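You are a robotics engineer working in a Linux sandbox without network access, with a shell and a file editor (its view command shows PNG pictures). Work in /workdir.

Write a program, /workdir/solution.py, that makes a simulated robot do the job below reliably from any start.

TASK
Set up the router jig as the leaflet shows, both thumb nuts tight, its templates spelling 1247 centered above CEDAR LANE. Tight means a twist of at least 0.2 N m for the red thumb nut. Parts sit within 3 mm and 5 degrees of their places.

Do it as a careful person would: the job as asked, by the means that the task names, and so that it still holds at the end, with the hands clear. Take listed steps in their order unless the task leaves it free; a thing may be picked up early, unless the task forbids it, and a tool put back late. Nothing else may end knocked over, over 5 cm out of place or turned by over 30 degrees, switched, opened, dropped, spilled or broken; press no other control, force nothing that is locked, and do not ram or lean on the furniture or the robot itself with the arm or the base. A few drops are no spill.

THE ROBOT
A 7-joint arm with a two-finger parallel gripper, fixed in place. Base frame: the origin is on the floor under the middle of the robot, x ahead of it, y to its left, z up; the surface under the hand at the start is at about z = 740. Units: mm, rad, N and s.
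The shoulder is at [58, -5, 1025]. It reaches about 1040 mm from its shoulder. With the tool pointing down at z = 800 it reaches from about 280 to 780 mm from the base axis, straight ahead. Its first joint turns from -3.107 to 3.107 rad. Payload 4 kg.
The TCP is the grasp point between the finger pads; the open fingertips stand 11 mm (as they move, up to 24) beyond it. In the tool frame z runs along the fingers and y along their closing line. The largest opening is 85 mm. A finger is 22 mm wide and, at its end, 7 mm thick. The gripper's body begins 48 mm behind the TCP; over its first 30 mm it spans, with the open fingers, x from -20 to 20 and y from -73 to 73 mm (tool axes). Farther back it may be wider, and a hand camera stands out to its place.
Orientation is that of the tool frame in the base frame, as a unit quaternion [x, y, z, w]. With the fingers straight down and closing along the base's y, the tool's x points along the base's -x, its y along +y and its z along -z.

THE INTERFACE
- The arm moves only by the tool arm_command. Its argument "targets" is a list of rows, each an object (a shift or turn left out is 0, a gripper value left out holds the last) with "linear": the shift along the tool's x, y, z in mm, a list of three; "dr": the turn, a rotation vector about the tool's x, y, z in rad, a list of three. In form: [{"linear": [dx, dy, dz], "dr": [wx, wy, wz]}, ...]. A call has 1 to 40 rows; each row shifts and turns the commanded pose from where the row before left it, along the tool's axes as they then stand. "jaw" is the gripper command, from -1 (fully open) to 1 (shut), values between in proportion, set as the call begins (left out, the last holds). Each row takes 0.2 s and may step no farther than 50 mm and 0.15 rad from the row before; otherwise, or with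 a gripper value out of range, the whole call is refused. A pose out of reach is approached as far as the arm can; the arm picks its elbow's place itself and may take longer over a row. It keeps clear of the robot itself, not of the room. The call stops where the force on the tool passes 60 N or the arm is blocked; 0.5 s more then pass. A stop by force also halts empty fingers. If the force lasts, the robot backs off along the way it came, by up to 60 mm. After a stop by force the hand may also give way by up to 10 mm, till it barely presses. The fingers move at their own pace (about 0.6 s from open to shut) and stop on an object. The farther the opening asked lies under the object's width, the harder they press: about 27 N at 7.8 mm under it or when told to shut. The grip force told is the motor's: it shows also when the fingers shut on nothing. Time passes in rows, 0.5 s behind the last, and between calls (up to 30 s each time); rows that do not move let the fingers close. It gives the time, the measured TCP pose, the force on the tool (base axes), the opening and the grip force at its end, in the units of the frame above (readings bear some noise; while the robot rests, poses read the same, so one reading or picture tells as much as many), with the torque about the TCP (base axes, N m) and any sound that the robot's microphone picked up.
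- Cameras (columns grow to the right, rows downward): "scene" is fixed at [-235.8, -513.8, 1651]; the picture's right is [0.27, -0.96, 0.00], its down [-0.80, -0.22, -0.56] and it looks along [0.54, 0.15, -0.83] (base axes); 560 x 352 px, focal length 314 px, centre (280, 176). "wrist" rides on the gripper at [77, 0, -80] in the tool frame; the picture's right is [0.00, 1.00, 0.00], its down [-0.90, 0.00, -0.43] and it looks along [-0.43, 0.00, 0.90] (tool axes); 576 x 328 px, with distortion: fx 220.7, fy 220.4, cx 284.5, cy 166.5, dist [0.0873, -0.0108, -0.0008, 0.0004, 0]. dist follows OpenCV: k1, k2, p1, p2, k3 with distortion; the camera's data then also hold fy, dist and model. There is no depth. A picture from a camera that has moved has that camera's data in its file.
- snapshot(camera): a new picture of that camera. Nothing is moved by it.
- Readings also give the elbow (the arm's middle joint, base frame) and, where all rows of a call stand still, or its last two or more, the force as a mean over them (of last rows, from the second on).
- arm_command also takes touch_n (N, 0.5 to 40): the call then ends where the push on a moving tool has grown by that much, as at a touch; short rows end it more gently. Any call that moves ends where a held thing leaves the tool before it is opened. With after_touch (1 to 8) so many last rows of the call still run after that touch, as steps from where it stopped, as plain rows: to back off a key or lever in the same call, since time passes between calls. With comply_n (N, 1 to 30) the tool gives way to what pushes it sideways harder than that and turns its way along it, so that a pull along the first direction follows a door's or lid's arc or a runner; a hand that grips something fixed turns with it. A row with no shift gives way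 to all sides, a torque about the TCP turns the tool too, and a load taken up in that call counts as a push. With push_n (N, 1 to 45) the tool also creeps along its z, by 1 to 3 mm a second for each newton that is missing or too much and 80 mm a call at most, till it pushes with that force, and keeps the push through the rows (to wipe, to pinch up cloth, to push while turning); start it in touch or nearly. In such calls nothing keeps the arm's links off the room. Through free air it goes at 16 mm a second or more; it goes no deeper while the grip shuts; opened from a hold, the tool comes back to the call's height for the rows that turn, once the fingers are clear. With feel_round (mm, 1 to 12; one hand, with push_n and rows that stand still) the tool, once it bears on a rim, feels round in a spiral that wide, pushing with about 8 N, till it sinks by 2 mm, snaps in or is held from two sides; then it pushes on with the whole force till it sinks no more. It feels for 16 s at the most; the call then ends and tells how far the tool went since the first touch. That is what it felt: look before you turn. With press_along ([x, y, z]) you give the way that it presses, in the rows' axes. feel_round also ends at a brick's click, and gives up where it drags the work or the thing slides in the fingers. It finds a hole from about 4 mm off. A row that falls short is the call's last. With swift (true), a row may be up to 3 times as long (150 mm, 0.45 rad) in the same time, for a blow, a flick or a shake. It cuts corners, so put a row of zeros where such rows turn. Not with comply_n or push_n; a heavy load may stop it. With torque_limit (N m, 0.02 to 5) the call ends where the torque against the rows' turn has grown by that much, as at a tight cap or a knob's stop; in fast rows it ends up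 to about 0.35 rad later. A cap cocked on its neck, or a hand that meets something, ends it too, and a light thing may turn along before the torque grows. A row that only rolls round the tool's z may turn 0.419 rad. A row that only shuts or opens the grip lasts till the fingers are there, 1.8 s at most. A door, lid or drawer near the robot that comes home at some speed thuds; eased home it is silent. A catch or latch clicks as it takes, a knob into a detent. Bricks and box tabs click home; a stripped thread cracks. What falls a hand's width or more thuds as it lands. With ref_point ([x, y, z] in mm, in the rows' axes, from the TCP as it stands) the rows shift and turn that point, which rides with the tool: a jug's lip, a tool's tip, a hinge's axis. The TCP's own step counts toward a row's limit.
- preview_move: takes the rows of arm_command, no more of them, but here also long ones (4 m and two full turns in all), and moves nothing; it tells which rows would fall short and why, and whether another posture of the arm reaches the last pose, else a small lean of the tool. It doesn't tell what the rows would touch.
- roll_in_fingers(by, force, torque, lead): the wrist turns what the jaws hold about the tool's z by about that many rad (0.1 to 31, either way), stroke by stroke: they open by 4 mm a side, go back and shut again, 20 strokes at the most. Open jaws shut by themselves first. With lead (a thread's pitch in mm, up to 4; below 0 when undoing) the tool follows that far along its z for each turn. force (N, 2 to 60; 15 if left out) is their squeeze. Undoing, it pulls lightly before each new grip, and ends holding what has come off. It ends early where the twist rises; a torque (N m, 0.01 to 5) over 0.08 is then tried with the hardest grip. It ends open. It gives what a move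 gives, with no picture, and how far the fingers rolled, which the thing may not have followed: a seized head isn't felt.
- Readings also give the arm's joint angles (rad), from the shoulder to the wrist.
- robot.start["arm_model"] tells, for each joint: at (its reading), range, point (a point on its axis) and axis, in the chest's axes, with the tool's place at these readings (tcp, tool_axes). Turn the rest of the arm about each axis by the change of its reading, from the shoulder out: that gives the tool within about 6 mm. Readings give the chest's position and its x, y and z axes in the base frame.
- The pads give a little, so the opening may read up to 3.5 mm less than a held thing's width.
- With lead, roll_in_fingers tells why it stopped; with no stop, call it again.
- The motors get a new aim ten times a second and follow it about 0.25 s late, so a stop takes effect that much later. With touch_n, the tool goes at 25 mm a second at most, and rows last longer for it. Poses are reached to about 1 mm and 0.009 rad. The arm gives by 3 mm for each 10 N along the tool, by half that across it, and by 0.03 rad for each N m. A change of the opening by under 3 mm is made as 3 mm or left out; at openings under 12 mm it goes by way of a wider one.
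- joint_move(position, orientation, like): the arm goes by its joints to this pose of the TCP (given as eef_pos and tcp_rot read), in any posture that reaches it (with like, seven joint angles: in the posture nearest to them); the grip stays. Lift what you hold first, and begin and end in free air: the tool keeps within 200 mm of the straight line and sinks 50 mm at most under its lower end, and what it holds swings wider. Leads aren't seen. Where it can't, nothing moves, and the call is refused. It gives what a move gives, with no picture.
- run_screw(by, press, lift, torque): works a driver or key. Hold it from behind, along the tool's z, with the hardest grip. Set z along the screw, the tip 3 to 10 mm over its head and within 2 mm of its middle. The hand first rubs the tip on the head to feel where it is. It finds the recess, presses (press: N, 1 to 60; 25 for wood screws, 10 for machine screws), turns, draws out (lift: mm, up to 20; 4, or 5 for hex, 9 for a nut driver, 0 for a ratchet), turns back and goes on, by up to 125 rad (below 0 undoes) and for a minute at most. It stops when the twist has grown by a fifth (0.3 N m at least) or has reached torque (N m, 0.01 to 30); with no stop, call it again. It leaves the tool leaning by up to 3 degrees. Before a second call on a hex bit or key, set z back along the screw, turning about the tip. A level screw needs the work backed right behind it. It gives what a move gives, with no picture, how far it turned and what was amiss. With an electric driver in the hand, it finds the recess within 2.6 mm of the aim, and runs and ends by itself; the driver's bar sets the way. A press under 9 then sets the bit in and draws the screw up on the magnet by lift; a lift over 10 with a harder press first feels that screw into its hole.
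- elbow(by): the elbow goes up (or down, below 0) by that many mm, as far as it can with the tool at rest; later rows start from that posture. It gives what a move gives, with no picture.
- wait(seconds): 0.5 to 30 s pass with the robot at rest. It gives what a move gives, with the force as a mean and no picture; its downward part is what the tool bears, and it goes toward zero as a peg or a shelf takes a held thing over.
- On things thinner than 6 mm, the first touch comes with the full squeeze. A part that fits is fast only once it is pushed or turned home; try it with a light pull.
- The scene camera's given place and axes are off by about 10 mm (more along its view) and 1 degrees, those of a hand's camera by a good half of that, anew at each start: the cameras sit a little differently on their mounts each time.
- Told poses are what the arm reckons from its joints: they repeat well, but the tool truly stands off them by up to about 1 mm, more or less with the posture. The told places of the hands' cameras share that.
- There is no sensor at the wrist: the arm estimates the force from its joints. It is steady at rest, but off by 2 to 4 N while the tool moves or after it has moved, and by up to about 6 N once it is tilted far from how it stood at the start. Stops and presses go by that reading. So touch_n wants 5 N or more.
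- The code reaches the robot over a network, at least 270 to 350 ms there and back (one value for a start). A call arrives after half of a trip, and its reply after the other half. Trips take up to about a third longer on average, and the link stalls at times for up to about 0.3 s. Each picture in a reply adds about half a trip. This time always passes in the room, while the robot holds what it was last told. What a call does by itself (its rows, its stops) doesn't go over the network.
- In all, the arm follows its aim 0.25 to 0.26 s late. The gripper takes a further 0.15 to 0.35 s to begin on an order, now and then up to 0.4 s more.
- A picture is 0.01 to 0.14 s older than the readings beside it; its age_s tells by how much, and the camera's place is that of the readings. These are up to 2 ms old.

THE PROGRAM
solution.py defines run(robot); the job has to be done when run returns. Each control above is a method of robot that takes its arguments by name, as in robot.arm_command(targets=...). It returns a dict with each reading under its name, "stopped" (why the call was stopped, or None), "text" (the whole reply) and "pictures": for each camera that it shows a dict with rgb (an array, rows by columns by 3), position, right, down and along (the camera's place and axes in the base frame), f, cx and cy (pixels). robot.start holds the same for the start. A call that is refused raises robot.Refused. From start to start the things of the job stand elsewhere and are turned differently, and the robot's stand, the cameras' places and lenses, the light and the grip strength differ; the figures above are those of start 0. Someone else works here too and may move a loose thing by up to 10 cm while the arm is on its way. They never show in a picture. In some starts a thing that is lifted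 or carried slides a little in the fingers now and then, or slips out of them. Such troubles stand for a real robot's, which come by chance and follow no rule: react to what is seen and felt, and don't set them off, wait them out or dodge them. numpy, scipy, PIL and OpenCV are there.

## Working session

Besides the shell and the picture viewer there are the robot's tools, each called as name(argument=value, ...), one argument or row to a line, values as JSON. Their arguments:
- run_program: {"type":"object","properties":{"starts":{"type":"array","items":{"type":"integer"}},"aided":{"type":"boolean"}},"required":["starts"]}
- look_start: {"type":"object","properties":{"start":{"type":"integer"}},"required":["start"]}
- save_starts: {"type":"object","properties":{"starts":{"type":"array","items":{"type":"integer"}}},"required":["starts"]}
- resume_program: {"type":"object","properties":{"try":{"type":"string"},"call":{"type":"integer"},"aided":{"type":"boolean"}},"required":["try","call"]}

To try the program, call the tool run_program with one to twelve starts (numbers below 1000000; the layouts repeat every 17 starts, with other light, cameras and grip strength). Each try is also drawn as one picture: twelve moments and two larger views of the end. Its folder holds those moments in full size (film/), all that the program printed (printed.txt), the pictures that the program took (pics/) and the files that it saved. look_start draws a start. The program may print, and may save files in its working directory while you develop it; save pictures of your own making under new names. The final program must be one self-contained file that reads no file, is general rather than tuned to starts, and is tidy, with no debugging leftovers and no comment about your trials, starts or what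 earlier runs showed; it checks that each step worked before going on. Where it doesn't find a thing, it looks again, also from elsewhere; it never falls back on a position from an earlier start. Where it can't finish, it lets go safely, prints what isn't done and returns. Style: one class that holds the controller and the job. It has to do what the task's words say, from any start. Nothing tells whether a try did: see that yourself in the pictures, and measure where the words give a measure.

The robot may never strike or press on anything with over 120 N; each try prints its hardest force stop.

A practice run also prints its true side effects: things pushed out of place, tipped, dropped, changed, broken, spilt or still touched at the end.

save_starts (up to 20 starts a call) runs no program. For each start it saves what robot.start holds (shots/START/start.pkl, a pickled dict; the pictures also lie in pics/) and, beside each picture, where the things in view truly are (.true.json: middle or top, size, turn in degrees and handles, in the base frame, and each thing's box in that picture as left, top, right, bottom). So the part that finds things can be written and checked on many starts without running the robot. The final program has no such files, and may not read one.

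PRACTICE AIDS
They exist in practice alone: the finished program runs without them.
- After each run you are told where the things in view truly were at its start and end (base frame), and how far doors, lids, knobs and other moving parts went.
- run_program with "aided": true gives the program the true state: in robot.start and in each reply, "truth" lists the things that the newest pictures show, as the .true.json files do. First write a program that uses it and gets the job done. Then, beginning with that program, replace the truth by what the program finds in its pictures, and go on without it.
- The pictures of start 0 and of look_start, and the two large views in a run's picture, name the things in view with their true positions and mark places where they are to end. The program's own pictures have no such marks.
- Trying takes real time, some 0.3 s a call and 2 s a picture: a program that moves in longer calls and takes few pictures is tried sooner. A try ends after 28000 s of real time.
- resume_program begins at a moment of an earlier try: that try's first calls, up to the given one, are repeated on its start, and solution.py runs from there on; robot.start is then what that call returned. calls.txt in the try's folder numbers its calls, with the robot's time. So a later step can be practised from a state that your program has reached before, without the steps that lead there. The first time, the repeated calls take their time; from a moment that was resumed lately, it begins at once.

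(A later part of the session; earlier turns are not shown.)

```bash
cd /workdir && cat src/c_vision.py
```

```text
    # ------------------------------------------------------------------------------------ pictures

    def view_of(self, picture, opening=None):
        """A picture with its lens and pose; one from the hand also knows the tool's pose and opening."""
        told = frame(picture["position"], squared_up([picture[k] for k in ("right", "down", "along")]))
        lens = (picture["f"], picture.get("fy", picture["f"]), picture["cx"], picture["cy"])
        image = cv2.GaussianBlur(np.minimum(np.asarray(picture["rgb"], np.float32) * self.balance, 255), (0, 0), 0.5)
        tool = None if opening is None else told @ inverse(self.mount)
        return Record(image=image, lens=lens, dist=picture.get("dist", np.zeros(5)), told=told, tool=tool,
                      opening=opening, stray=np.eye(4))

    def set_balance(self, view):
        """Take the commonest colour in a view, that of the bench, as grey from now on."""
        pixels = cv2.blur(view.image, (5, 5))[::4, ::4].reshape(-1, 3)
        hues = np.log(pixels[(pixels.min(1) > 20) & (pixels.max(1) < 245)])
        hues -= hues.mean(1, keepdims=True)
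        cast = np.zeros(3)
        for scale in np.geomspace(0.2, 0.04, 12):
            cast = np.average(hues, 0, np.exp(-0.5 * (norm(hues - cast) / scale) ** 2))
        balance = self.balance * np.exp(-cast)
        balance = np.float32(balance / balance.min())
        view.image, self.balance = np.minimum(view.image * balance / self.balance, 255), balance
        return view

    def eye(self, view):
        return view.told if view.tool is None else view.told @ self.mount_error @ view.stray

    def project(self, view, points, eye=None):
        local = carry(inverse(self.eye(view) if eye is None else eye), points)
        x, y = np.moveaxis(np.clip(local[..., :2] / np.maximum(local[..., 2:], 1e-3), -1.6, 1.6), -1, 0)
        k1, k2, p1, p2, k3 = view.dist
        fx, fy, cx, cy = view.lens
        r = x * x + y * y
        gain = 1 + r * (k1 + r * (k2 + r * k3))
        return np.stack([fx * (x * gain + 2 * p1 * x * y + p2 * (r + 2 * x * x)) + cx,
                         fy * (y * gain + p1 * (r + 2 * y * y) + 2 * p2 * x * y) + cy], -1)

    def in_sight(self, view, points):
        """Which points lie in the picture and are not hidden by the hand."""
        pixels = self.project(view, points)
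        seen = np.all((pixels > 2) & (pixels < np.array(view.image.shape[1::-1]) - 3), -1)
        if view.tool is not None:
            eye = (self.mount @ self.mount_error)[:3, 3]
            rays = (carry(inverse(view.tool), points) - eye + 1e-9).astype(np.float32)
            slack = 0.0 if self.calibrated else 8.0
            for low, high in hand_boxes(view.opening):
                a, b = (low - slack - eye) / rays, (high + slack - eye) / rays
                enter, leave = np.minimum(a, b).max(-1), np.maximum(a, b).min(-1)
                seen &= (enter > leave) | (enter > 1) | (leave < 0)
        return seen

    @staticmethod
    def sample(view, pixels):
        where = pixels.astype(np.float32).reshape(-1, pixels.shape[-2], 2)
        colours = cv2.remap(view.image, where, None, cv2.INTER_CUBIC, borderMode=cv2.BORDER_REPLICATE)
        return np.maximum(colours, 0).reshape(*pixels.shape[:-1], 3)

    def colours(self, view, points):
        """The colours that the view shows at a grid of points, and which of them are in sight."""
        return self.sample(view, self.project(view, points)), self.in_sight(view, points)

    # ------------------------------------------------------------------------------- fitting edges

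    def match_edges(self, kind, pose, view, reach):
        """Find a thing's edges within reach pixels of where the pose puts them.

        Gives each edge's offset in pixels, how far to trust it, and how a small twist of the thing or of
        the camera would move it.
        """
        def pixel(local):
            return self.project(view, carry(pose, local))

        form, to_eye = SHAPES[kind], inverse(self.eye(view)) @ pose
        edges = edges_in_view(kind, inverse(to_eye)[:3, 3], pose)
        for margin in (-1.5, 1.5):
            edges = edges[self.in_sight(view, carry(pose, edges[:, :3] + margin * edges[:, 3:6]))]
        if not len(edges):
            return np.zeros((0, 15))
        points, normals, sort = edges[:, :3], edges[:, 3:6], edges[:, 6]
        centres = pixel(points)
        slopes = np.stack([pixel(points + 0.01 * axis) - centres for axis in np.eye(3)], -1) / 0.01
        along = np.einsum("nij,nj->ni", slopes, np.cross((0, 0, 1.0), normals))
        along /= np.maximum(norm(along), 1e-9)[:, None]
        across = along[:, ::-1] * (1, -1)
        across *= np.sign(np.einsum("ni,nij,nj->n", across, slopes, normals))[:, None]
        gains = np.einsum("ni,nij->nj", across, slopes)

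        # Where the wall below a rim shows, the top stands out by being brighter; a sliver of wall blurs the edge.
        wall = np.where((sort == RIM) & (points[:, 2] == 0), -gains[:, 2] * form.thick, 0)
        peg_tint = form.tint if on_edge(pose) and kind in RAILS else np.array(form.peg_tint)
        tint = np.select([(sort == PEG)[:, None, None], ((sort == HOLE) | (wall > 3))[:, None, None]],
                         [peg_tint, form.wall_tint], form.tint)
        steps = np.arange(-reach - 1, reach + 1.01, 0.25)
        line = centres[:, None] + across[:, None] * steps[:, None]
        width = np.where(sort == RIM, 1.2, 0.4)[:, None, None] * along[:, None]
        profile = sum(self.sample(view, line + k * width) for k in (-1, 0, 1)) / 3
        fall = np.einsum("nsc,nkc->nsk", profile[:, :-4] - profile[:, 4:], tint).max(-1)
        steps = steps[2:-2]
        peaks = (fall[:, 1:-1] >= fall[:, :-2]) & (fall[:, 1:-1] > fall[:, 2:])
        merit = np.where(peaks, fall[:, 1:-1], 0) * np.exp(-0.5 * (steps[1:-1] / reach) ** 2)
        best, each = merit.argmax(1) + 1, np.arange(len(points))
        before, top, after = (fall[each, best + k] for k in (-1, 0, 1))
        offset = steps[best] + 0.125 * (before - after) / np.minimum(before - 2 * top + after, -1e-6)
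        strength = np.where(merit.max(1) > 1.0, top, 0.0)
        trust = strength ** 2 / (strength ** 2 + 36) * np.select([sort == HOLE, wall > 3, wall > 0.4], [20, 2, .2], 5)
        seen_gains = gains @ to_eye[:3, :3].T
        return np.c_[np.where(strength > 0, offset, 9.0), trust, sort, gains, np.cross(points, gains),
                     -seen_gains, -np.cross(carry(to_eye, points), seen_gains)]

    def fit(self, kind, pose, views, reaches=(5, 3, 2, 1.5), spread=(20, 20, 5, .3, .3, .5)):
        """Fit a thing to its edges in the views; spread is how far each of its six freedoms may be off.

        Each sort of edge may also seem swollen or shrunk. Gives the pose, the share of each sort of edge
        that agrees with it, as a score the share of the outline in the worst view, and the last linear system.
        """
        start, stiffness = pose, 1 / np.square([*spread, .3, .3, .3])
        for reach in reaches:
            matches = [self.match_edges(kind, pose, view, reach) for view in views]
            found = np.vstack(matches)
            if len(found) < 12:
                return Record(pose=pose, shares=np.zeros(3), score=0.0, sure=False, match=0.0)
            offset, trust, sorts = found[:, 0], found[:, 1], found[:, 2:3] == (RIM, HOLE, PEG)
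            slopes = np.c_[found[:, 3:9], sorts]
            gone = inverse(start) @ pose
            gone, step = np.r_[gone[:3, 3], turn_of(gone), 0, 0, 0], np.zeros(9)
            for scale in np.geomspace(reach, max(0.35, reach / 6), 6):
                weight = trust / (1 + ((offset - slopes @ step) / scale) ** 2) ** 2
                system = (slopes.T * weight) @ slopes + np.diag(stiffness)
                step = np.linalg.solve(system, (slopes.T * weight) @ offset - stiffness * gone)
            pose = pose @ frame(step[:3], step[3:6])
        rest = offset - slopes @ step
        agree, outline = np.abs(rest) < 0.7, sorts[:, RIM if SHAPES[kind].faces else PEG]
        sources = np.repeat(np.arange(len(views)), [len(match) for match in matches])
        outlines = [outline & (sources == k) for k in range(len(views))]
        scores = [agree[some].mean() for some in outlines if some.sum() > 9]
        shares, score = agree @ sorts.astype(float) / np.maximum(sorts.sum(0), 1), min(scores, default=0.0)
        return Record(pose=pose, shares=shares, score=score, sure=score > 0.45 or shares[HOLE] > 0.75,
                      match=np.mean(np.exp(-2 * rest ** 2)), rest=rest, weight=weight, slopes=slopes,
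                      camera_slopes=found[:, 9:], system=system, sources=sources)

    def fit_nut(self, middle, views):
        """Fit a nut that stands, leans, or lies on its rim or on its head."""
        lies = [(0, 0), (np.pi, 0), *product((np.pi / 4, np.pi / 2), np.arange(8) * np.pi / 4)]
        fits = [self.fit("thumb nut", flat(*middle, yaw) @ frame(turn=(0, tilt, 0)) @ flat(z=THICK / 2), views,
                         (10, 6, 4, 3, 2, 1.5), (20, 20, 10, .2, .2, .01)) for tilt, yaw in lies]
        return max(fits, key=lambda fitted: fitted.match + 0.05 * fitted.pose[2, 2])

    def measure(self, kind, pose, views):
        """Fit a part that lies by itself; it is taken to lie level unless a slope fits clearly better."""
        reaches, even, margin = (8, 6, 4, 3, 2, 1.5), flat(*pose[:3, 3], yaw_of(pose)), 0.05
        if kind == "thumb nut":
            rough = self.fit_nut(carry(pose, (0, 0, -THICK / 2)), views)
            margin += 0.15 * (pose[2, 3] > self.jig[2, 3] + STUD_TOP)  # a stud in its hole is misleading
        else:
            starts = [(pose, .2)] + [(even @ roll, .0003) for roll in ROLLS]
            rough = max((self.fit(kind, start, views, reaches, (20, 20, 10, free, .2, .3)) for start, free in starts),
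                        key=lambda fitted: fitted.match)
        pose, level = levelled(kind, rough.pose)
        sloped = self.fit(kind, pose, views, (2, 1.5), (5, 5, 5, *np.where(level[::-1], .0003, .1), .1))
        even = self.fit(kind, even, views, reaches, (20, 20, 10, .0003, .0003, .3))
        return sloped if sloped.match > even.match + margin else even

    # ------------------------------------------------------------------------------- finding parts

    def plan_view(self, view, height, pixel=1.0):
        """The level plane at that height as the view shows it: its points, colours and what is in sight."""
        eye = self.eye(view)
        above = eye[2, 3] - height
        middle = eye[:2, 3] + eye[:2, 2] * 0.5 * above
        span = np.arange(-1.25 * above, 1.25 * above, pixel)
        points = grid(middle[0] + span, middle[1] + span, height)
        seen = self.in_sight(view, points[::3, ::3]).astype(np.uint8)
        seen = cv2.erode(np.kron(seen, np.ones((3, 3), np.uint8))[:len(span), :len(span)], np.ones((5, 5)))
        return Record(points=points, image=self.sample(view, self.project(view, points)), seen=seen > 0)

    @staticmethod
    def find_holes(kind, plan, least):
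        """Round dark spots that may be holes in such a part."""
        smooth, radius = cv2.GaussianBlur(plan.image, (0, 0), 0.8), SHAPES[kind].bore
        light = lightness(kind, smooth) + 6
        shifts = np.round(ring((0, 0), radius + 1.7, 8)[0][:, :2]).astype(int)
        around = np.sort([np.roll(light, shift, (0, 1)) for shift in shifts], 0)[1]
        depth = np.where(plan.seen, 1 - cv2.GaussianBlur(light, (0, 0), radius / 2.5) / around, 0)
        rows, columns = np.nonzero((depth > least) & (depth == cv2.dilate(depth, np.ones((7, 7)))))
        colours = np.median([smooth[(rows + r) % len(light), (columns + c) % len(light)] for r, c in shifts], 0)
        return plan.points[rows, columns][has_colour(kind, colours.reshape(-1, 3))]

    @staticmethod
    def hole_pairs(spots, kind, slack):
        """The level poses that put a part's two end holes on two of the spots."""
        first, last = np.array(SHAPES[kind].holes, float)[[0, -1]]
        gaps = norm(spots[:, None] - spots[None])
        own = np.arctan2(*(last - first)[::-1])
        return [flat(*(spots[i] + spots[j]) / 2, np.arctan2(*(spots[j] - spots[i])[1::-1]) - own)
                for i, j in np.argwhere(np.triu(np.abs(gaps - norm(last - first)) < slack))]

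    def colour_share(self, kind, pose, views):
        """How much of a line along a part's top has the part's colour in the views."""
        reach = SHAPES[kind].size[0] / 2 - 3
        line = carry(pose, grid(np.linspace(-reach, reach, 40), [16.0 * (kind in TEMPLATES)]))
        right = np.concatenate([has_colour(kind, colours[seen]) for colours, seen in
                                (self.colours(view, line) for view in views)])
        return right.sum() / max(len(right), 1)

    def signs_of(self, kind):
        if kind == "back":
            return [sign for sign in GLYPHS if sign in self.lost]
        return [sign for sign in GLYPHS if sign.isdigit() == (kind == "digit")]

    def read_glyph(self, kind, pose, view):
        """The sign on a template: how well it matches, the sign, and the template's upright pose."""
        colours, seen = self.colours(view, carry(pose, FACE_POINTS * (-1 if kind == "back" else 1, 1, 1)))
        if seen.mean() < 0.7:
            return 0.0, None, pose
        light = lightness(kind, colours)
        face = (light / (cv2.blur(cv2.dilate(light, np.ones((13, 13))), (13, 13)) + 1))[seen]
        face = (face - face.mean()) / (face.std() + 1e-6)
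        readings = [(float(np.mean(face * (model[seen] - model[seen].mean())) / model[seen].std()), sign, pose @ turn)
                    for sign in self.signs_of(kind)
                    for model, turn in ((FACES[sign], np.eye(4)), (FACES[sign][::-1, ::-1], HALF_TURN))]
        return max(readings, key=lambda reading: reading[0])

    def find_templates(self, view, plan):
        found = []
        for kind in filter(self.signs_of, TEMPLATES):
            guesses = [self.read_glyph(kind, pose, view)
                       for pose in self.hole_pairs(self.find_holes(kind, plan, 0.15), kind, 8)]
            for (match, _, guess), tilt in product(sorted(guesses, key=lambda guess: -guess[0]), (0, .35, -.35)):
                if match > 0.3 + abs(tilt) / 2 and all(norm(guess[:2, 3] - other.pose[:2, 3]) > 25 for other in found):
                    fitted = self.fit(kind, guess @ frame(turn=(0, tilt, 0)), [view], (4, 4, 3, 2, 1.5),
                                      (20, 20, 12, .3, .3, .5))
                    match, sign, pose = self.read_glyph(kind, fitted.pose, view)
                    if match > 0.75 and fitted.score > 0.4:
                        found.append(Record(kind=kind, sign=sign, pose=pose, score=match, view=view))
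        return found

    def find_strips(self, kinds, views, plans):
        """The rails or clamp bars in the views, found by their end holes and tried by their edges."""
        form, spots = SHAPES[kinds[0]], []
        for view, plan in zip(views, plans):
            spots += [Record(place=place, view=view, off=norm(place - self.eye(view)[:3, 3]))
                      for place in self.find_holes(kinds[0], plan, 0.3)]
        spots = [spot for spot in spots if not any(other.off < spot.off and other.view is not spot.view
                                                   and norm(other.place - spot.place) < 6 for other in spots)]
        found, reach = [], form.holes[-1][0]
        for guess in self.hole_pairs(np.reshape([spot.place for spot in spots], (-1, 3)), kinds[0], reach / 6):
            ends = [min(spots, key=lambda spot: norm(spot.place - end)).view
                    for end in carry(guess, [(-reach, 0, 0), (reach, 0, 0)])]
            ends = ends[:1] if ends[0] is ends[1] else ends
            if self.colour_share(kinds[0], guess, ends) < 0.8:
                continue
            for kind in kinds:
                fitted = self.fit(kind, guess, ends, (5, 4, 3, 2, 1.5), (20, 20, 20, .1, .15, .5))
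                if kind == "clamp bar" and fitted.shares[HOLE] > 0.6:
                    fitted = self.measure(kind, fitted.pose, ends)
                least = (.5, .65, .4) if kind in RAILS else (.7, .85, 0)
                if np.all(np.r_[fitted.score, fitted.shares[HOLE:]] >= least):
                    found.append(Record(kind=kind, sign=None, pose=fitted.pose, score=fitted.shares.sum()))
        return found

    def pin_rows(self, view, near):
        """The likeliest rows of pins in a view that lie about as the pose does; their spacing tells their height."""
        plan, way, eye = self.plan_view(view, self.jig[2, 3]), near[:2, 0], self.eye(view)[:3, 3]
        smooth = cv2.GaussianBlur(plan.image, (0, 0), 1.0)
        before, after = (smooth - np.roll(smooth, np.round(side * way[::-1]).astype(int), (0, 1)) for side in (-6, 6))
        speck = np.sqrt(np.maximum(before * after, 0).sum(-1)) * plan.seen
        spots = np.argwhere((speck > 6) & (speck == cv2.dilate(speck, np.ones((9, 9)))))[:, ::-1]
        steps = (spots[None] - spots[:, None]) / 4
        i, k = np.nonzero((np.abs(norm(steps) / PIN_PITCH - 1) < 0.17) & (steps @ way > 0.93 * norm(steps)))
        counts = np.add.outer(np.arange(-5, 1), np.arange(19) / 2)[..., None]
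        rows = (spots[i, None, None] + counts * steps[i, k, None, None]).reshape(-1, 19, 2)
        x, y = np.clip(rows + 0.5, 0, len(speck) - 1).astype(int).T
        strength, poses = np.log(cv2.dilate(speck, np.ones((5, 5)))[y, x] + 3), []
        for row in rows[np.argsort(-np.tanh(strength[::2] - np.median(strength[1::2], 0)).mean(0))[:300]]:
            middle, step = plan.points[0, 0] + (*row[9], 0), row[2] - row[0]
            pose = flat(*eye + (middle - eye) * PIN_PITCH / norm(step), np.arctan2(step[1], step[0]))
            if norm((inverse(near) @ pose)[:2, 3] / (100, 200)) < 1:
                poses += [pose] * all(norm((inverse(other) @ pose)[1:3, 3] / (1, 3)) > 6 for other in poses)
        return poses[:5]

    def find_fallen_rail(self, part, views):
        """Near where a rail was, the best find of one that has rolled but shows a row of pins; as a list."""
        def best(starts):
            return max((self.fit(part.kind, start, views, (4, 3, 2, 1.5), (10, 10, 10, .3, .1, .1))
                        for start in starts), key=lambda fitted: fitted.match)

        found = []
        for row in (row for view in views for row in self.pin_rows(view, part.pose)):
            rough = best(row @ frame(turn=(roll, 0, 0)) @ flat(0, -y, -PIN_HEIGHT / 2)
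                         for roll, y in product(np.arange(-4, 5) * 0.45, set(SHAPES[part.kind].pegs[:, 1])))
            fitted = best(rough.pose @ flat(count * PIN_PITCH) for count in range(-2, 3))
            rail = Record(kind=part.kind, sign=None, pose=fitted.pose, score=fitted.match)
            if rail.score > 0.45 and gap(rail.pose, part.pose) > 4:
                found += [rail] * (not any(self.alike(rail, other) for other in self.loose + self.placed))
        return sorted(found, key=lambda rail: -rail.score)[:1]

    def find_nuts(self, view, plan):
        mask = np.uint8(has_colour("thumb nut", plan.image) & plan.seen)
        _, _, boxes, middles = cv2.connectedComponentsWithStats(cv2.morphologyEx(mask, cv2.MORPH_OPEN, np.ones((5, 5))))
        found = []
        for box, middle in zip(boxes[1:], middles[1:]):
            if 250 < box[4] < 1500:
                fitted = self.fit_nut(plan.points[0, 0] + (*middle, 0), [view])
                if fitted.score > 0.6:
                    found.append(Record(kind="thumb nut", sign=None, pose=fitted.pose, score=fitted.match))
        return found

    def find_parts(self, views, levels):
        """The parts in the views whose tops lie near one of the levels, the best find for each."""
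        found, kept = [], []
        for level in levels:
            plans = [self.plan_view(view, level) for view in views]
            if self.count(self.placed, RAILS) < 3:
                found += self.find_strips(RAILS, views, plans)
            for view, plan in zip(views, plans):
                found += self.find_templates(view, plan) + self.find_nuts(view, plan)
                found += self.find_strips(("clamp bar",), [view], [plan])
        for part in sorted(found, key=lambda part: -part.score):
            if 5 < part.pose[2, 3] - self.table < 90 and not any(self.alike(part, other) for other in kept):
                kept.append(Record(kind=part.kind, sign=part.sign, pose=levelled(part.kind, part.pose)[0]))
        return kept

    @staticmethod
    def alike(part, other):
        """Whether two finds may be of one thing."""
        kin = any(part.kind in kinds and other.kind in kinds for kinds in (RAILS, TEMPLATES, [part.kind]))
        offset, depth = carry(inverse(other.pose), part.pose[:3, 3]), 8 if part.kind in RAILS else 30
        return kin and np.all(np.abs(offset) < (*np.divide(SHAPES[other.kind].size, 2) + 2, depth))

    @staticmethod
    def count(parts, kinds):
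        return sum(part.kind in kinds for part in parts)

    def find_bed(self, view):
        """The bed's rough pose and how well it matches: a broad board of light wood on a green base."""
        span = np.arange(-1000, 1000, 5.0)
        colours, seen = self.colours(view, grid(span, span, TABLE_Z + JIG_HEIGHT))
        red, green, blue = np.moveaxis(colours * seen[..., None], -1, 0)
        wood = np.clip((red - blue) / np.median(view.image) - 0.2, 0, 0.3) / 0.3 * (green > 0.55 * red)
        base = np.clip((green - red) / (green + red + 10) - 0.04, 0, 0.06) / 0.06
        near = np.hypot(*np.meshgrid(span, span)) < 850
        best = (-1.0, None)
        for yaw in np.radians(np.arange(0, 180, 3)):
            x, y = np.abs(np.moveaxis(carry(flat(yaw=-yaw), grid(span[148:253], span[148:253])), -1, 0))[:2]
            board, beside = (x < 222) & (y < 70), (x < 240) & (y < 105) & ((x > 228) | (y > 80))
            board, beside = (np.float32(mask / mask.sum()) for mask in (board, beside))
            match = (cv2.filter2D(wood, -1, board - beside) + cv2.filter2D(base, -1, beside)) * near
            row, column = np.unravel_index(match.argmax(), match.shape)
            if match[row, column] > best[0]:
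                best = (match[row, column], flat(span[column], span[row], TABLE_Z + JIG_HEIGHT, yaw))
        match, pose = best
        return match, pose if pose[:2, 1] @ pose[:2, 3] > 0 else pose @ HALF_TURN

    # --------------------------------------------------------------------- calibrating the camera

    def calibrate(self, views):
        """Find how the hand camera truly sits, from templates that are seen from several sides."""
        groups = []
        for view in views:
            for part in self.find_templates(view, self.plan_view(view, self.table + MAT_HEIGHT + THICK)):
                group = next((g for g in groups if g[0].sign == part.sign and gap(g[0].pose, part.pose) < 55), None)
                groups.append([part]) if group is None else group.append(part)
        groups = [group for group in groups if len(group) > 2]
        if len(groups) < 4:
            raise Failed("too few templates are in sight to calibrate the camera")
        in_camera = [[(part.view.told, carry(inverse(self.eye(part.view)), holes_of(part))) for part in group]
                     for group in groups]

        def scatter(error):
            mount_error = frame(error[:3], error[3:] / 200)
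            places = [np.array([carry(told @ mount_error, holes) for told, holes in finds]) for finds in in_camera]
            return np.concatenate([(place - np.median(place, 0)).ravel() for place in places] + [error / 30])

        error = least_squares(scatter, np.zeros(6), loss="soft_l1").x
        firsts = [inverse(self.eye(group[0].view)) @ group[0].pose for group in groups]
        self.mount_error, self.calibrated = frame(error[:3], error[3:] / 200), True
        marks = [Record(kind=group[0].kind, pose=self.eye(group[0].view) @ first,
                        views=[part.view for part in group]) for group, first in zip(groups, firsts)]
        self.refine_mount(marks, (6, 4, 3), (3, 2), (2, 1.5))
        self.table = np.median([mark.pose[2, 3] for mark in marks]) - MAT_HEIGHT - THICK
        return marks

    def refine_mount(self, marks, *rounds):
        """Fit the camera's mount and the marks' poses to all their edges at once.

        Each view may also stray a little by itself, as the arm never stands just where it reckons.
        """
        views = list({id(view): view for mark in marks for view in mark.views}.values())
        stiffness = 1 / np.square([10, 10, 10, .05, .05, .05] + [.2, .2, .2, .0006, .0006, .0006] * len(views))
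        for reaches in rounds:
            strays = np.ravel([np.zeros(6)] + [np.r_[view.stray[:3, 3], turn_of(view.stray)] for view in views])
            system, pull = np.diag(stiffness), -stiffness * strays
            fits = [self.fit(mark.kind, mark.pose, mark.views, reaches) for mark in marks]
            for mark, fitted in zip(marks, fits):
                mark.pose = fitted.pose
                if fitted.score > 0.3:
                    shares = np.array([[True] + [view is other for other in views] for view in mark.views])
                    slopes = (shares[fitted.sources, :, None] * fitted.camera_slopes[:, None]).reshape(-1, len(pull))
                    shared = (slopes.T * fitted.weight) @ fitted.slopes
                    system += (slopes.T * fitted.weight) @ slopes - shared @ np.linalg.solve(fitted.system, shared.T)
                    pull += (slopes.T * fitted.weight) @ fitted.rest
            steps = [frame(step[:3], step[3:]) for step in np.linalg.solve(system, pull).reshape(-1, 6)]
            self.mount_error = self.mount_error @ steps[0]
            for view, step in zip(views, steps[1:]):
                view.stray = view.stray @ step
        if np.median([fitted.shares[HOLE] for fitted in fits]) < 0.75:
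            raise Failed("the views do not agree on how the camera sits")
```

```bash
cd /workdir && cat src/d_move.py
```

```text
    # -------------------------------------------------------------------------------------- moving

    def call(self, control, **arguments):
        """Use one of the robot's controls; gives why it stopped, if it did."""
        self.state = getattr(self.robot, control)(**arguments)
        return self.state["stopped"]

    def tool(self):
        return frame(self.state["eef_pos"], Rotation.from_quat(self.state["tcp_rot"]).as_matrix())

    def bearing(self, pose):
        """The direction in which a pose lies from the arm's first joint, and its distance."""
        offset = (pose[:3, 3] - self.chest - self.arm["point"][0])[:2]
        return np.arctan2(offset[1], offset[0]), norm(offset)

    def chain(self, angles):
        """The tool's pose at these joint angles, and how each joint moves it."""
        moved, axes, points = frame(self.chest), [], []
        for axis, point, angle in zip(np.array(self.arm["axis"]), self.arm["point"], angles - self.arm["at"]):
            axes.append(moved[:3, :3] @ axis)
            points.append(carry(moved, point))
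            moved = moved @ frame(point, axis * angle) @ frame(np.negative(point))
        tool = moved @ frame(self.arm["tcp"], squared_up(self.arm["tool_axes"]))
        return tool, np.c_[np.cross(axes, tool[:3, 3] - points), axes]

    def posture(self, pose):
        """The joint angles that reach a pose with the elbow up, and how far they stay from their limits."""
        bearing = self.bearing(pose)[0]
        angles = np.array([bearing, 0.6, 0, 1.5, 0, 1.0, wrap(yaw_of(pose) - bearing)])
        free, scale = [0, 1, 3, 4, 5, 6], np.array([1, 1, 1, 300, 300, 300.0])
        for _ in range(30):
            tool, slopes = self.chain(angles)
            miss, slopes = np.r_[pose[:3, 3] - tool[:3, 3], turn_of(pose @ inverse(tool))] * scale, slopes[free] * scale
            if norm(miss) < 0.5:
                angles[6] = wrap(angles[6])
                low, high = np.transpose(self.arm["range"])
                return angles, min(*(angles - low), *(high - angles), angles[3] - 0.16)
            step = np.linalg.solve(slopes @ slopes.T + 25 * np.eye(6), slopes @ miss)
            angles[free] += step * min(1, 0.5 / np.abs(step).max())
        return angles, -1.0

    def near_leaflet(self, pose):
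        x, y, z = carry(inverse(self.jig) @ pose, hand_points(WIDE_OPEN)).T
        return np.any((np.abs(x) < 260) & (y > 120 + 0.65 * (z + JIG_HEIGHT)))

    def overhang(self, pose, opening=WIDE_OPEN):
        """How far the hand reaches out past the ends of the bench."""
        return max(0.0, np.abs(carry(inverse(self.jig) @ pose, hand_points(opening))[:, 0]).max() - SPAN)

    def within_reach(self, pose):
        return not self.near_leaflet(pose) and self.posture(pose)[1] > 0.06

    def follow(self, poses, **options):
        """Move the tool through the poses, a row each; gives why it stopped, if it did."""
        for first in range(0, len(poses), 40):
            rows = []
            for pose in poses[first:first + 40]:
                step = inverse(self.aim) @ pose
                rows.append({"linear": step[:3, 3].tolist(), "dr": turn_of(step).tolist()})
                self.aim = frame(pose[:3, 3], squared_up(pose[:3, :3].T))
            stopped = self.call("arm_command", targets=rows, **options)
            if stopped or gap(self.aim, self.tool()) > 8:
                self.aim = self.tool()
                return stopped or "the arm fell short"
        return None

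    def move(self, poses, **options):
        """Follow poses through free air."""
        stopped = self.follow(poses, **options)
        if stopped:
            raise Failed(f"a move was stopped: {stopped}")

    def set_opening(self, opening):
        self.follow([self.aim], jaw=1 - 2 * opening / WIDE_OPEN)

    def clearance(self, pose, opening):
        """How far the hand and what it holds are above the height at which they pass over everything."""
        points = hand_points(round(opening))
        if self.held:
            points = np.vstack([points, corners_of(Record(kind=self.held.kind, pose=self.held.grip))])
        return carry(pose, points)[:, 2].min() - self.jig[2, 3] - CRUISE

    def inward(self, pose):
        """The way from a pose to the near edge of the bed, where the arm reaches well and nothing stands."""
        way = (carry(self.jig, (0, -100, 0)) - pose[:3, 3]) * (1, 1, 0)
        return way / max(norm(way), 100)

    def raised(self, pose, opening, clearance=0.0):
        """The pose lifted to that clearance, and drawn in as far as the arm needs to reach it."""
        lifted = nudged(pose, (0, 0, max(0.0, clearance - self.clearance(pose, opening))))
        drawn = (nudged(lifted, shift * self.inward(pose)) for shift in range(0, 150, 6))
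        return next((pose for pose in drawn if self.posture(pose)[1] > 0.03), lifted)

    def travel(self, goal, opening=None):
        """Go up, across and down to the goal; empty fingers take the given opening once they are up."""
        jaw = {"jaw": 1 - 2 * opening / WIDE_OPEN} if opening and abs(opening - self.state["width"]) > 2 else {}
        narrowest = min(self.state["width"], opening or WIDE_OPEN)
        start, end = self.raised(self.aim, narrowest), self.raised(goal, narrowest)
        turns = self.posture(end)[0] - self.state["joint angles"]
        across = between(start, end, 35)
        straight = (gap(start, end) < 300 and np.abs(turns[[0, 2, 4, 6]]).max() < 0.45
                    and not any(self.near_leaflet(pose) for pose in across[:-1]))
        first, last = (start, end) if straight else self.swing_ends(start, end, narrowest)
        up, down = route(self.aim, start, first), route(last, end, goal)
        if up and (jaw or not straight):
            self.move(up[:-1])
            up = []
        if straight:
            self.move(up + across + [end] * bool(down) + down[:-1], **jaw)
        else:
            self.go_by_joints(last)
            if down or jaw:
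                self.move(down[:-1] or [goal], **jaw)

    def swing_ends(self, start, end, opening):
        """Where a move by joints has to begin and end to pass leaflet and furniture and not to sag onto anything."""
        for back in (0, 40, 80, 130, 200):
            ends = [self.raised(nudged(pose, back * self.inward(pose)), opening) for pose in (start, end)]
            first = self.posture(ends[0])[0] if back else self.state["joint angles"]
            way = [self.chain(angles)[0] for angles in np.linspace(first, self.posture(ends[1])[0], 12)]
            if not any(self.near_leaflet(pose) or self.overhang(pose) for pose in way[1:-1]):
                break
        heights = [self.clearance(pose, opening) for pose in way]
        sag = (np.linspace(heights[0], heights[-1], 12) - heights).max()
        return [self.raised(pose, opening, sag) for pose in ends]

    def go_by_joints(self, goal):
        first, last = self.state["joint angles"], self.posture(goal)[0]
        try:
            stopped = self.call("joint_move", position=goal[:3, 3].tolist(), like=last.tolist(),
                                orientation=Rotation.from_matrix(goal[:3, :3]).as_quat().tolist())
        except self.robot.Refused:
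            way = np.linspace(first, last, int(np.abs(last - first).sum() / 0.05) + 3)[1:-1]
            stopped = self.follow([self.chain(angles)[0] for angles in way] + [goal])
        self.aim = self.tool() if stopped else goal
        if stopped:
            raise Failed(f"a move was stopped: {stopped}")

    def settle(self, goal, arm, tolerance):
        """Bring the tool to the goal so that points at that arm from it are within tolerance, as seen from above.

        The robot ends each move a little off and ignores very short ones, so it goes aside and comes anew.
        """
        turn_errors, shift_errors = [], []
        for _ in range(20):
            turn, shift = turn_of(self.tool() @ inverse(goal)), self.tool()[:3, 3] - goal[:3, 3]
            if abs(turn[2]) * arm > tolerance or norm(turn) > 0.012:
                turn_errors.append(turn_of(self.tool() @ inverse(self.aim)))
                turned = nudged(goal, turn=-np.sum(turn_errors, 0) / (len(turn_errors) + 2))
                aside = nudged(turned, turn=(0, 0, 0.025))
                self.move(between(self.aim, aside, 10) + [aside, turned])
            elif norm(shift[:2]) > tolerance or abs(shift[2]) > 1.5:
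                shift_errors.append(self.tool()[:3, 3] - self.aim[:3, 3])
                shifted = frame(goal[:3, 3] - np.sum(shift_errors, 0) / (len(shift_errors) + 2), self.aim[:3, :3])
                self.move([nudged(shifted, aside) for aside in ((4, 0, 2), (4, 0, 2), (0, 4, 2), (0, 4, 2), (0, 0, 0))])
            else:
                return

    # ------------------------------------------------------------------------------------- looking

    def snapshot(self):
        reply = self.robot.snapshot(camera="wrist")
        return self.view_of(reply["pictures"]["wrist"], self.state["width"])

    def look(self, point, height, heading, lean=0.2, back=0.0):
        """A view from that height over a point, or from as near as the arm gets.

        The camera is on the hand's side toward heading and stands back along that line; lean lifts it.
        """
        for shift, turn in product((0, 40, 80, 130, 200), (0, np.pi, np.pi / 2, -np.pi / 2)):
            turned = flat(yaw=heading + turn) @ FINGERS_DOWN @ frame(turn=(0, lean, 0))
            place = carry(flat(*point, heading + turn), (back, 0, height)) + shift * self.inward(frame(point))
            goal = frame(place - carry(turned, (self.mount @ self.mount_error)[:3, 3]), turned[:3, :3])
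            goal = nudged(goal, (0, 0, max(0.0, -self.clearance(goal, WIDE_OPEN))))
            if self.within_reach(goal) and not self.overhang(goal):
                self.travel(goal, WIDE_OPEN)
                return self.snapshot()
        raise Failed("a place to look from is out of reach")

    def look_over(self, x, y, z, height, heading, **options):
        """The same, for a point and heading in the jig's frame."""
        return self.look(carry(self.jig, (x, y, z)), height, yaw_of(self.jig) + heading, **options)

    def note(self, views, *levels):
        """Bring the list of loose parts up to date with the views."""
        def plain(point):
            return any(self.in_sight(view, point + [(8, 8, 0), (8, -8, 0), (-8, 8, 0), (-8, -8, 0)]).all()
                       and norm((point - self.eye(view)[:3, 3])[:2]) < 0.8 * (self.eye(view)[2, 3] - point[2])
                       for view in views)

        found = [part for part in self.find_parts(views, levels or (self.table + 20, self.table + 55))
                 if not any(self.alike(part, other) and part.sign == other.sign for other in self.placed)]
        parts = found + [old for old in self.loose if not any(self.alike(old, part) for part in found)
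                         and (on_edge(old.pose) or not all(plain(hole) for hole in holes_of(old)))]
        self.loose = [part for k, part in enumerate(parts)
                      if self.count(parts[:k] + self.placed, [part.kind]) < STOCK.get(part.kind, np.inf)]

    def look_twice(self, part, height, turn=0.0):
        """Views from over the two halves of a rail, or from over either side of a smaller part."""
        if part.kind in RAILS:
            half, turn = np.array([110, 45 * on_edge(part.pose), 0]), turn + np.pi / 2
            points = carry(flat(*part.pose[:3, 3], yaw_of(part.pose)), [-half, half])
        else:
            points = carry(flat(*part.pose[:3, 3], self.bearing(part.pose)[0]), [(0, -45, 0), (0, 45, 0)])
        heading = yaw_of(self.aim) + wrap(2 * (yaw_of(part.pose) + turn - yaw_of(self.aim))) / 2
        return [self.look(point, height, heading, back=15)
                for point in sorted(points, key=lambda point: norm(point - self.aim[:3, 3]))]

    def look_around(self, part):
        """See where a part has got to."""
        self.lost.add(part.sign)
        views = self.look_twice(part, FAR)
        self.note(views)
        if part.kind in RAILS and self.count(self.loose + self.placed, [part.kind]) < STOCK[part.kind]:
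            self.loose += self.find_fallen_rail(part, views)

    def find_jig(self):
        """Find the bed, first where the scene camera shows it and then all around."""
        scene = self.set_balance(self.view_of(self.robot.snapshot(camera="scene")["pictures"]["scene"]))
        around = [flat(yaw=turn) @ flat(450, 0, TABLE_Z + JIG_HEIGHT, -np.pi / 2) for turn in (0, -.8, -1.6, .8, 1.6)]
        for guess in [self.find_bed(scene)[1]] + around:
            for _ in range(2):
                self.jig = guess
                match, guess = self.find_bed(self.set_balance(self.look_over(0, 0, 0, FAR + 40, np.pi / 2)))
                if match < 0.5:
                    break
                if gap(guess, self.jig) < 100:
                    self.jig = guess
                    return
        raise Failed("the jig is nowhere to be seen")

    def sight_bed(self, rise=0):
        """The bed's rough pose, from above it, and close views of its two ends."""
        overview = self.look_over(0, 0, rise, FAR + 40, np.pi / 2)
        rough = max((self.fit("bed", guess, [overview], (12, 8, 5, 3, 2), LEVEL)
                     for guess in (self.jig, self.find_bed(overview)[1])), key=lambda fitted: fitted.match).pose
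        return rough, [self.look(carry(rough, (x, 0, rise)), NEAR, yaw_of(rough) + heading)
                       for x, heading in ((POST_X, np.pi), (-POST_X, np.pi), (-POST_X, 0), (POST_X, 0))]

    def check_jig(self):
        """See whether the bed has slid; if so, the parts on it have gone along."""
        fitted = self.fit("bed", *self.sight_bed(), spread=LEVEL)
        slide, ends = fitted.pose @ inverse(self.jig), carry(self.jig, [(-POST_X, 0, 0), (POST_X, 0, 0)])
        if fitted.sure and norm((carry(slide, ends) - ends)[:, :2]).max() > 0.7:
            self.jig = fitted.pose
            for part in self.placed:
                part.pose = slide @ part.pose
        self.jig_in_doubt = False

    def survey(self, rise):
        """Find the jig, calibrate the hand camera over the templates, and list the loose parts.

        All views are taken rise higher than usual.
        """
        self.mount_error, self.calibrated, self.table = np.eye(4), False, TABLE_Z
        self.find_jig()
        views, wide = [], []
        for side in (-1, 1):
            out, x, z = np.pi * (side < 0), side * 365, rise - 20
            wide += [self.look_over(side * far, y, z, FAR, out) for far, y in ((190, -150), (340, -80), (470, -20))]
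            views += [wide[-2], self.look_over(x, -65, z, 230, np.pi / 2 - side * 0.6, lean=0.6, back=-40),
                      self.look_over(x, -65, z, NEAR, np.pi / 2, lean=-0.1, back=50),
                      self.look_over(side * 335, -65, z, 190, out + np.pi)]
        marks = self.calibrate(views)
        self.jig, ends = self.sight_bed(rise)
        self.refine_mount(marks + [Record(kind="bed", pose=self.jig, views=ends)], (5, 3, 2), (2, 1.5), (1.5,))
        fitted = self.fit("bed", self.jig, ends, spread=LEVEL)
        if fitted.score < 0.6:
            raise Failed("the bed is not where it seemed to be")
        self.jig = fitted.pose
        self.note(wide + views[1:4] + views[5:], self.table + 21)
```

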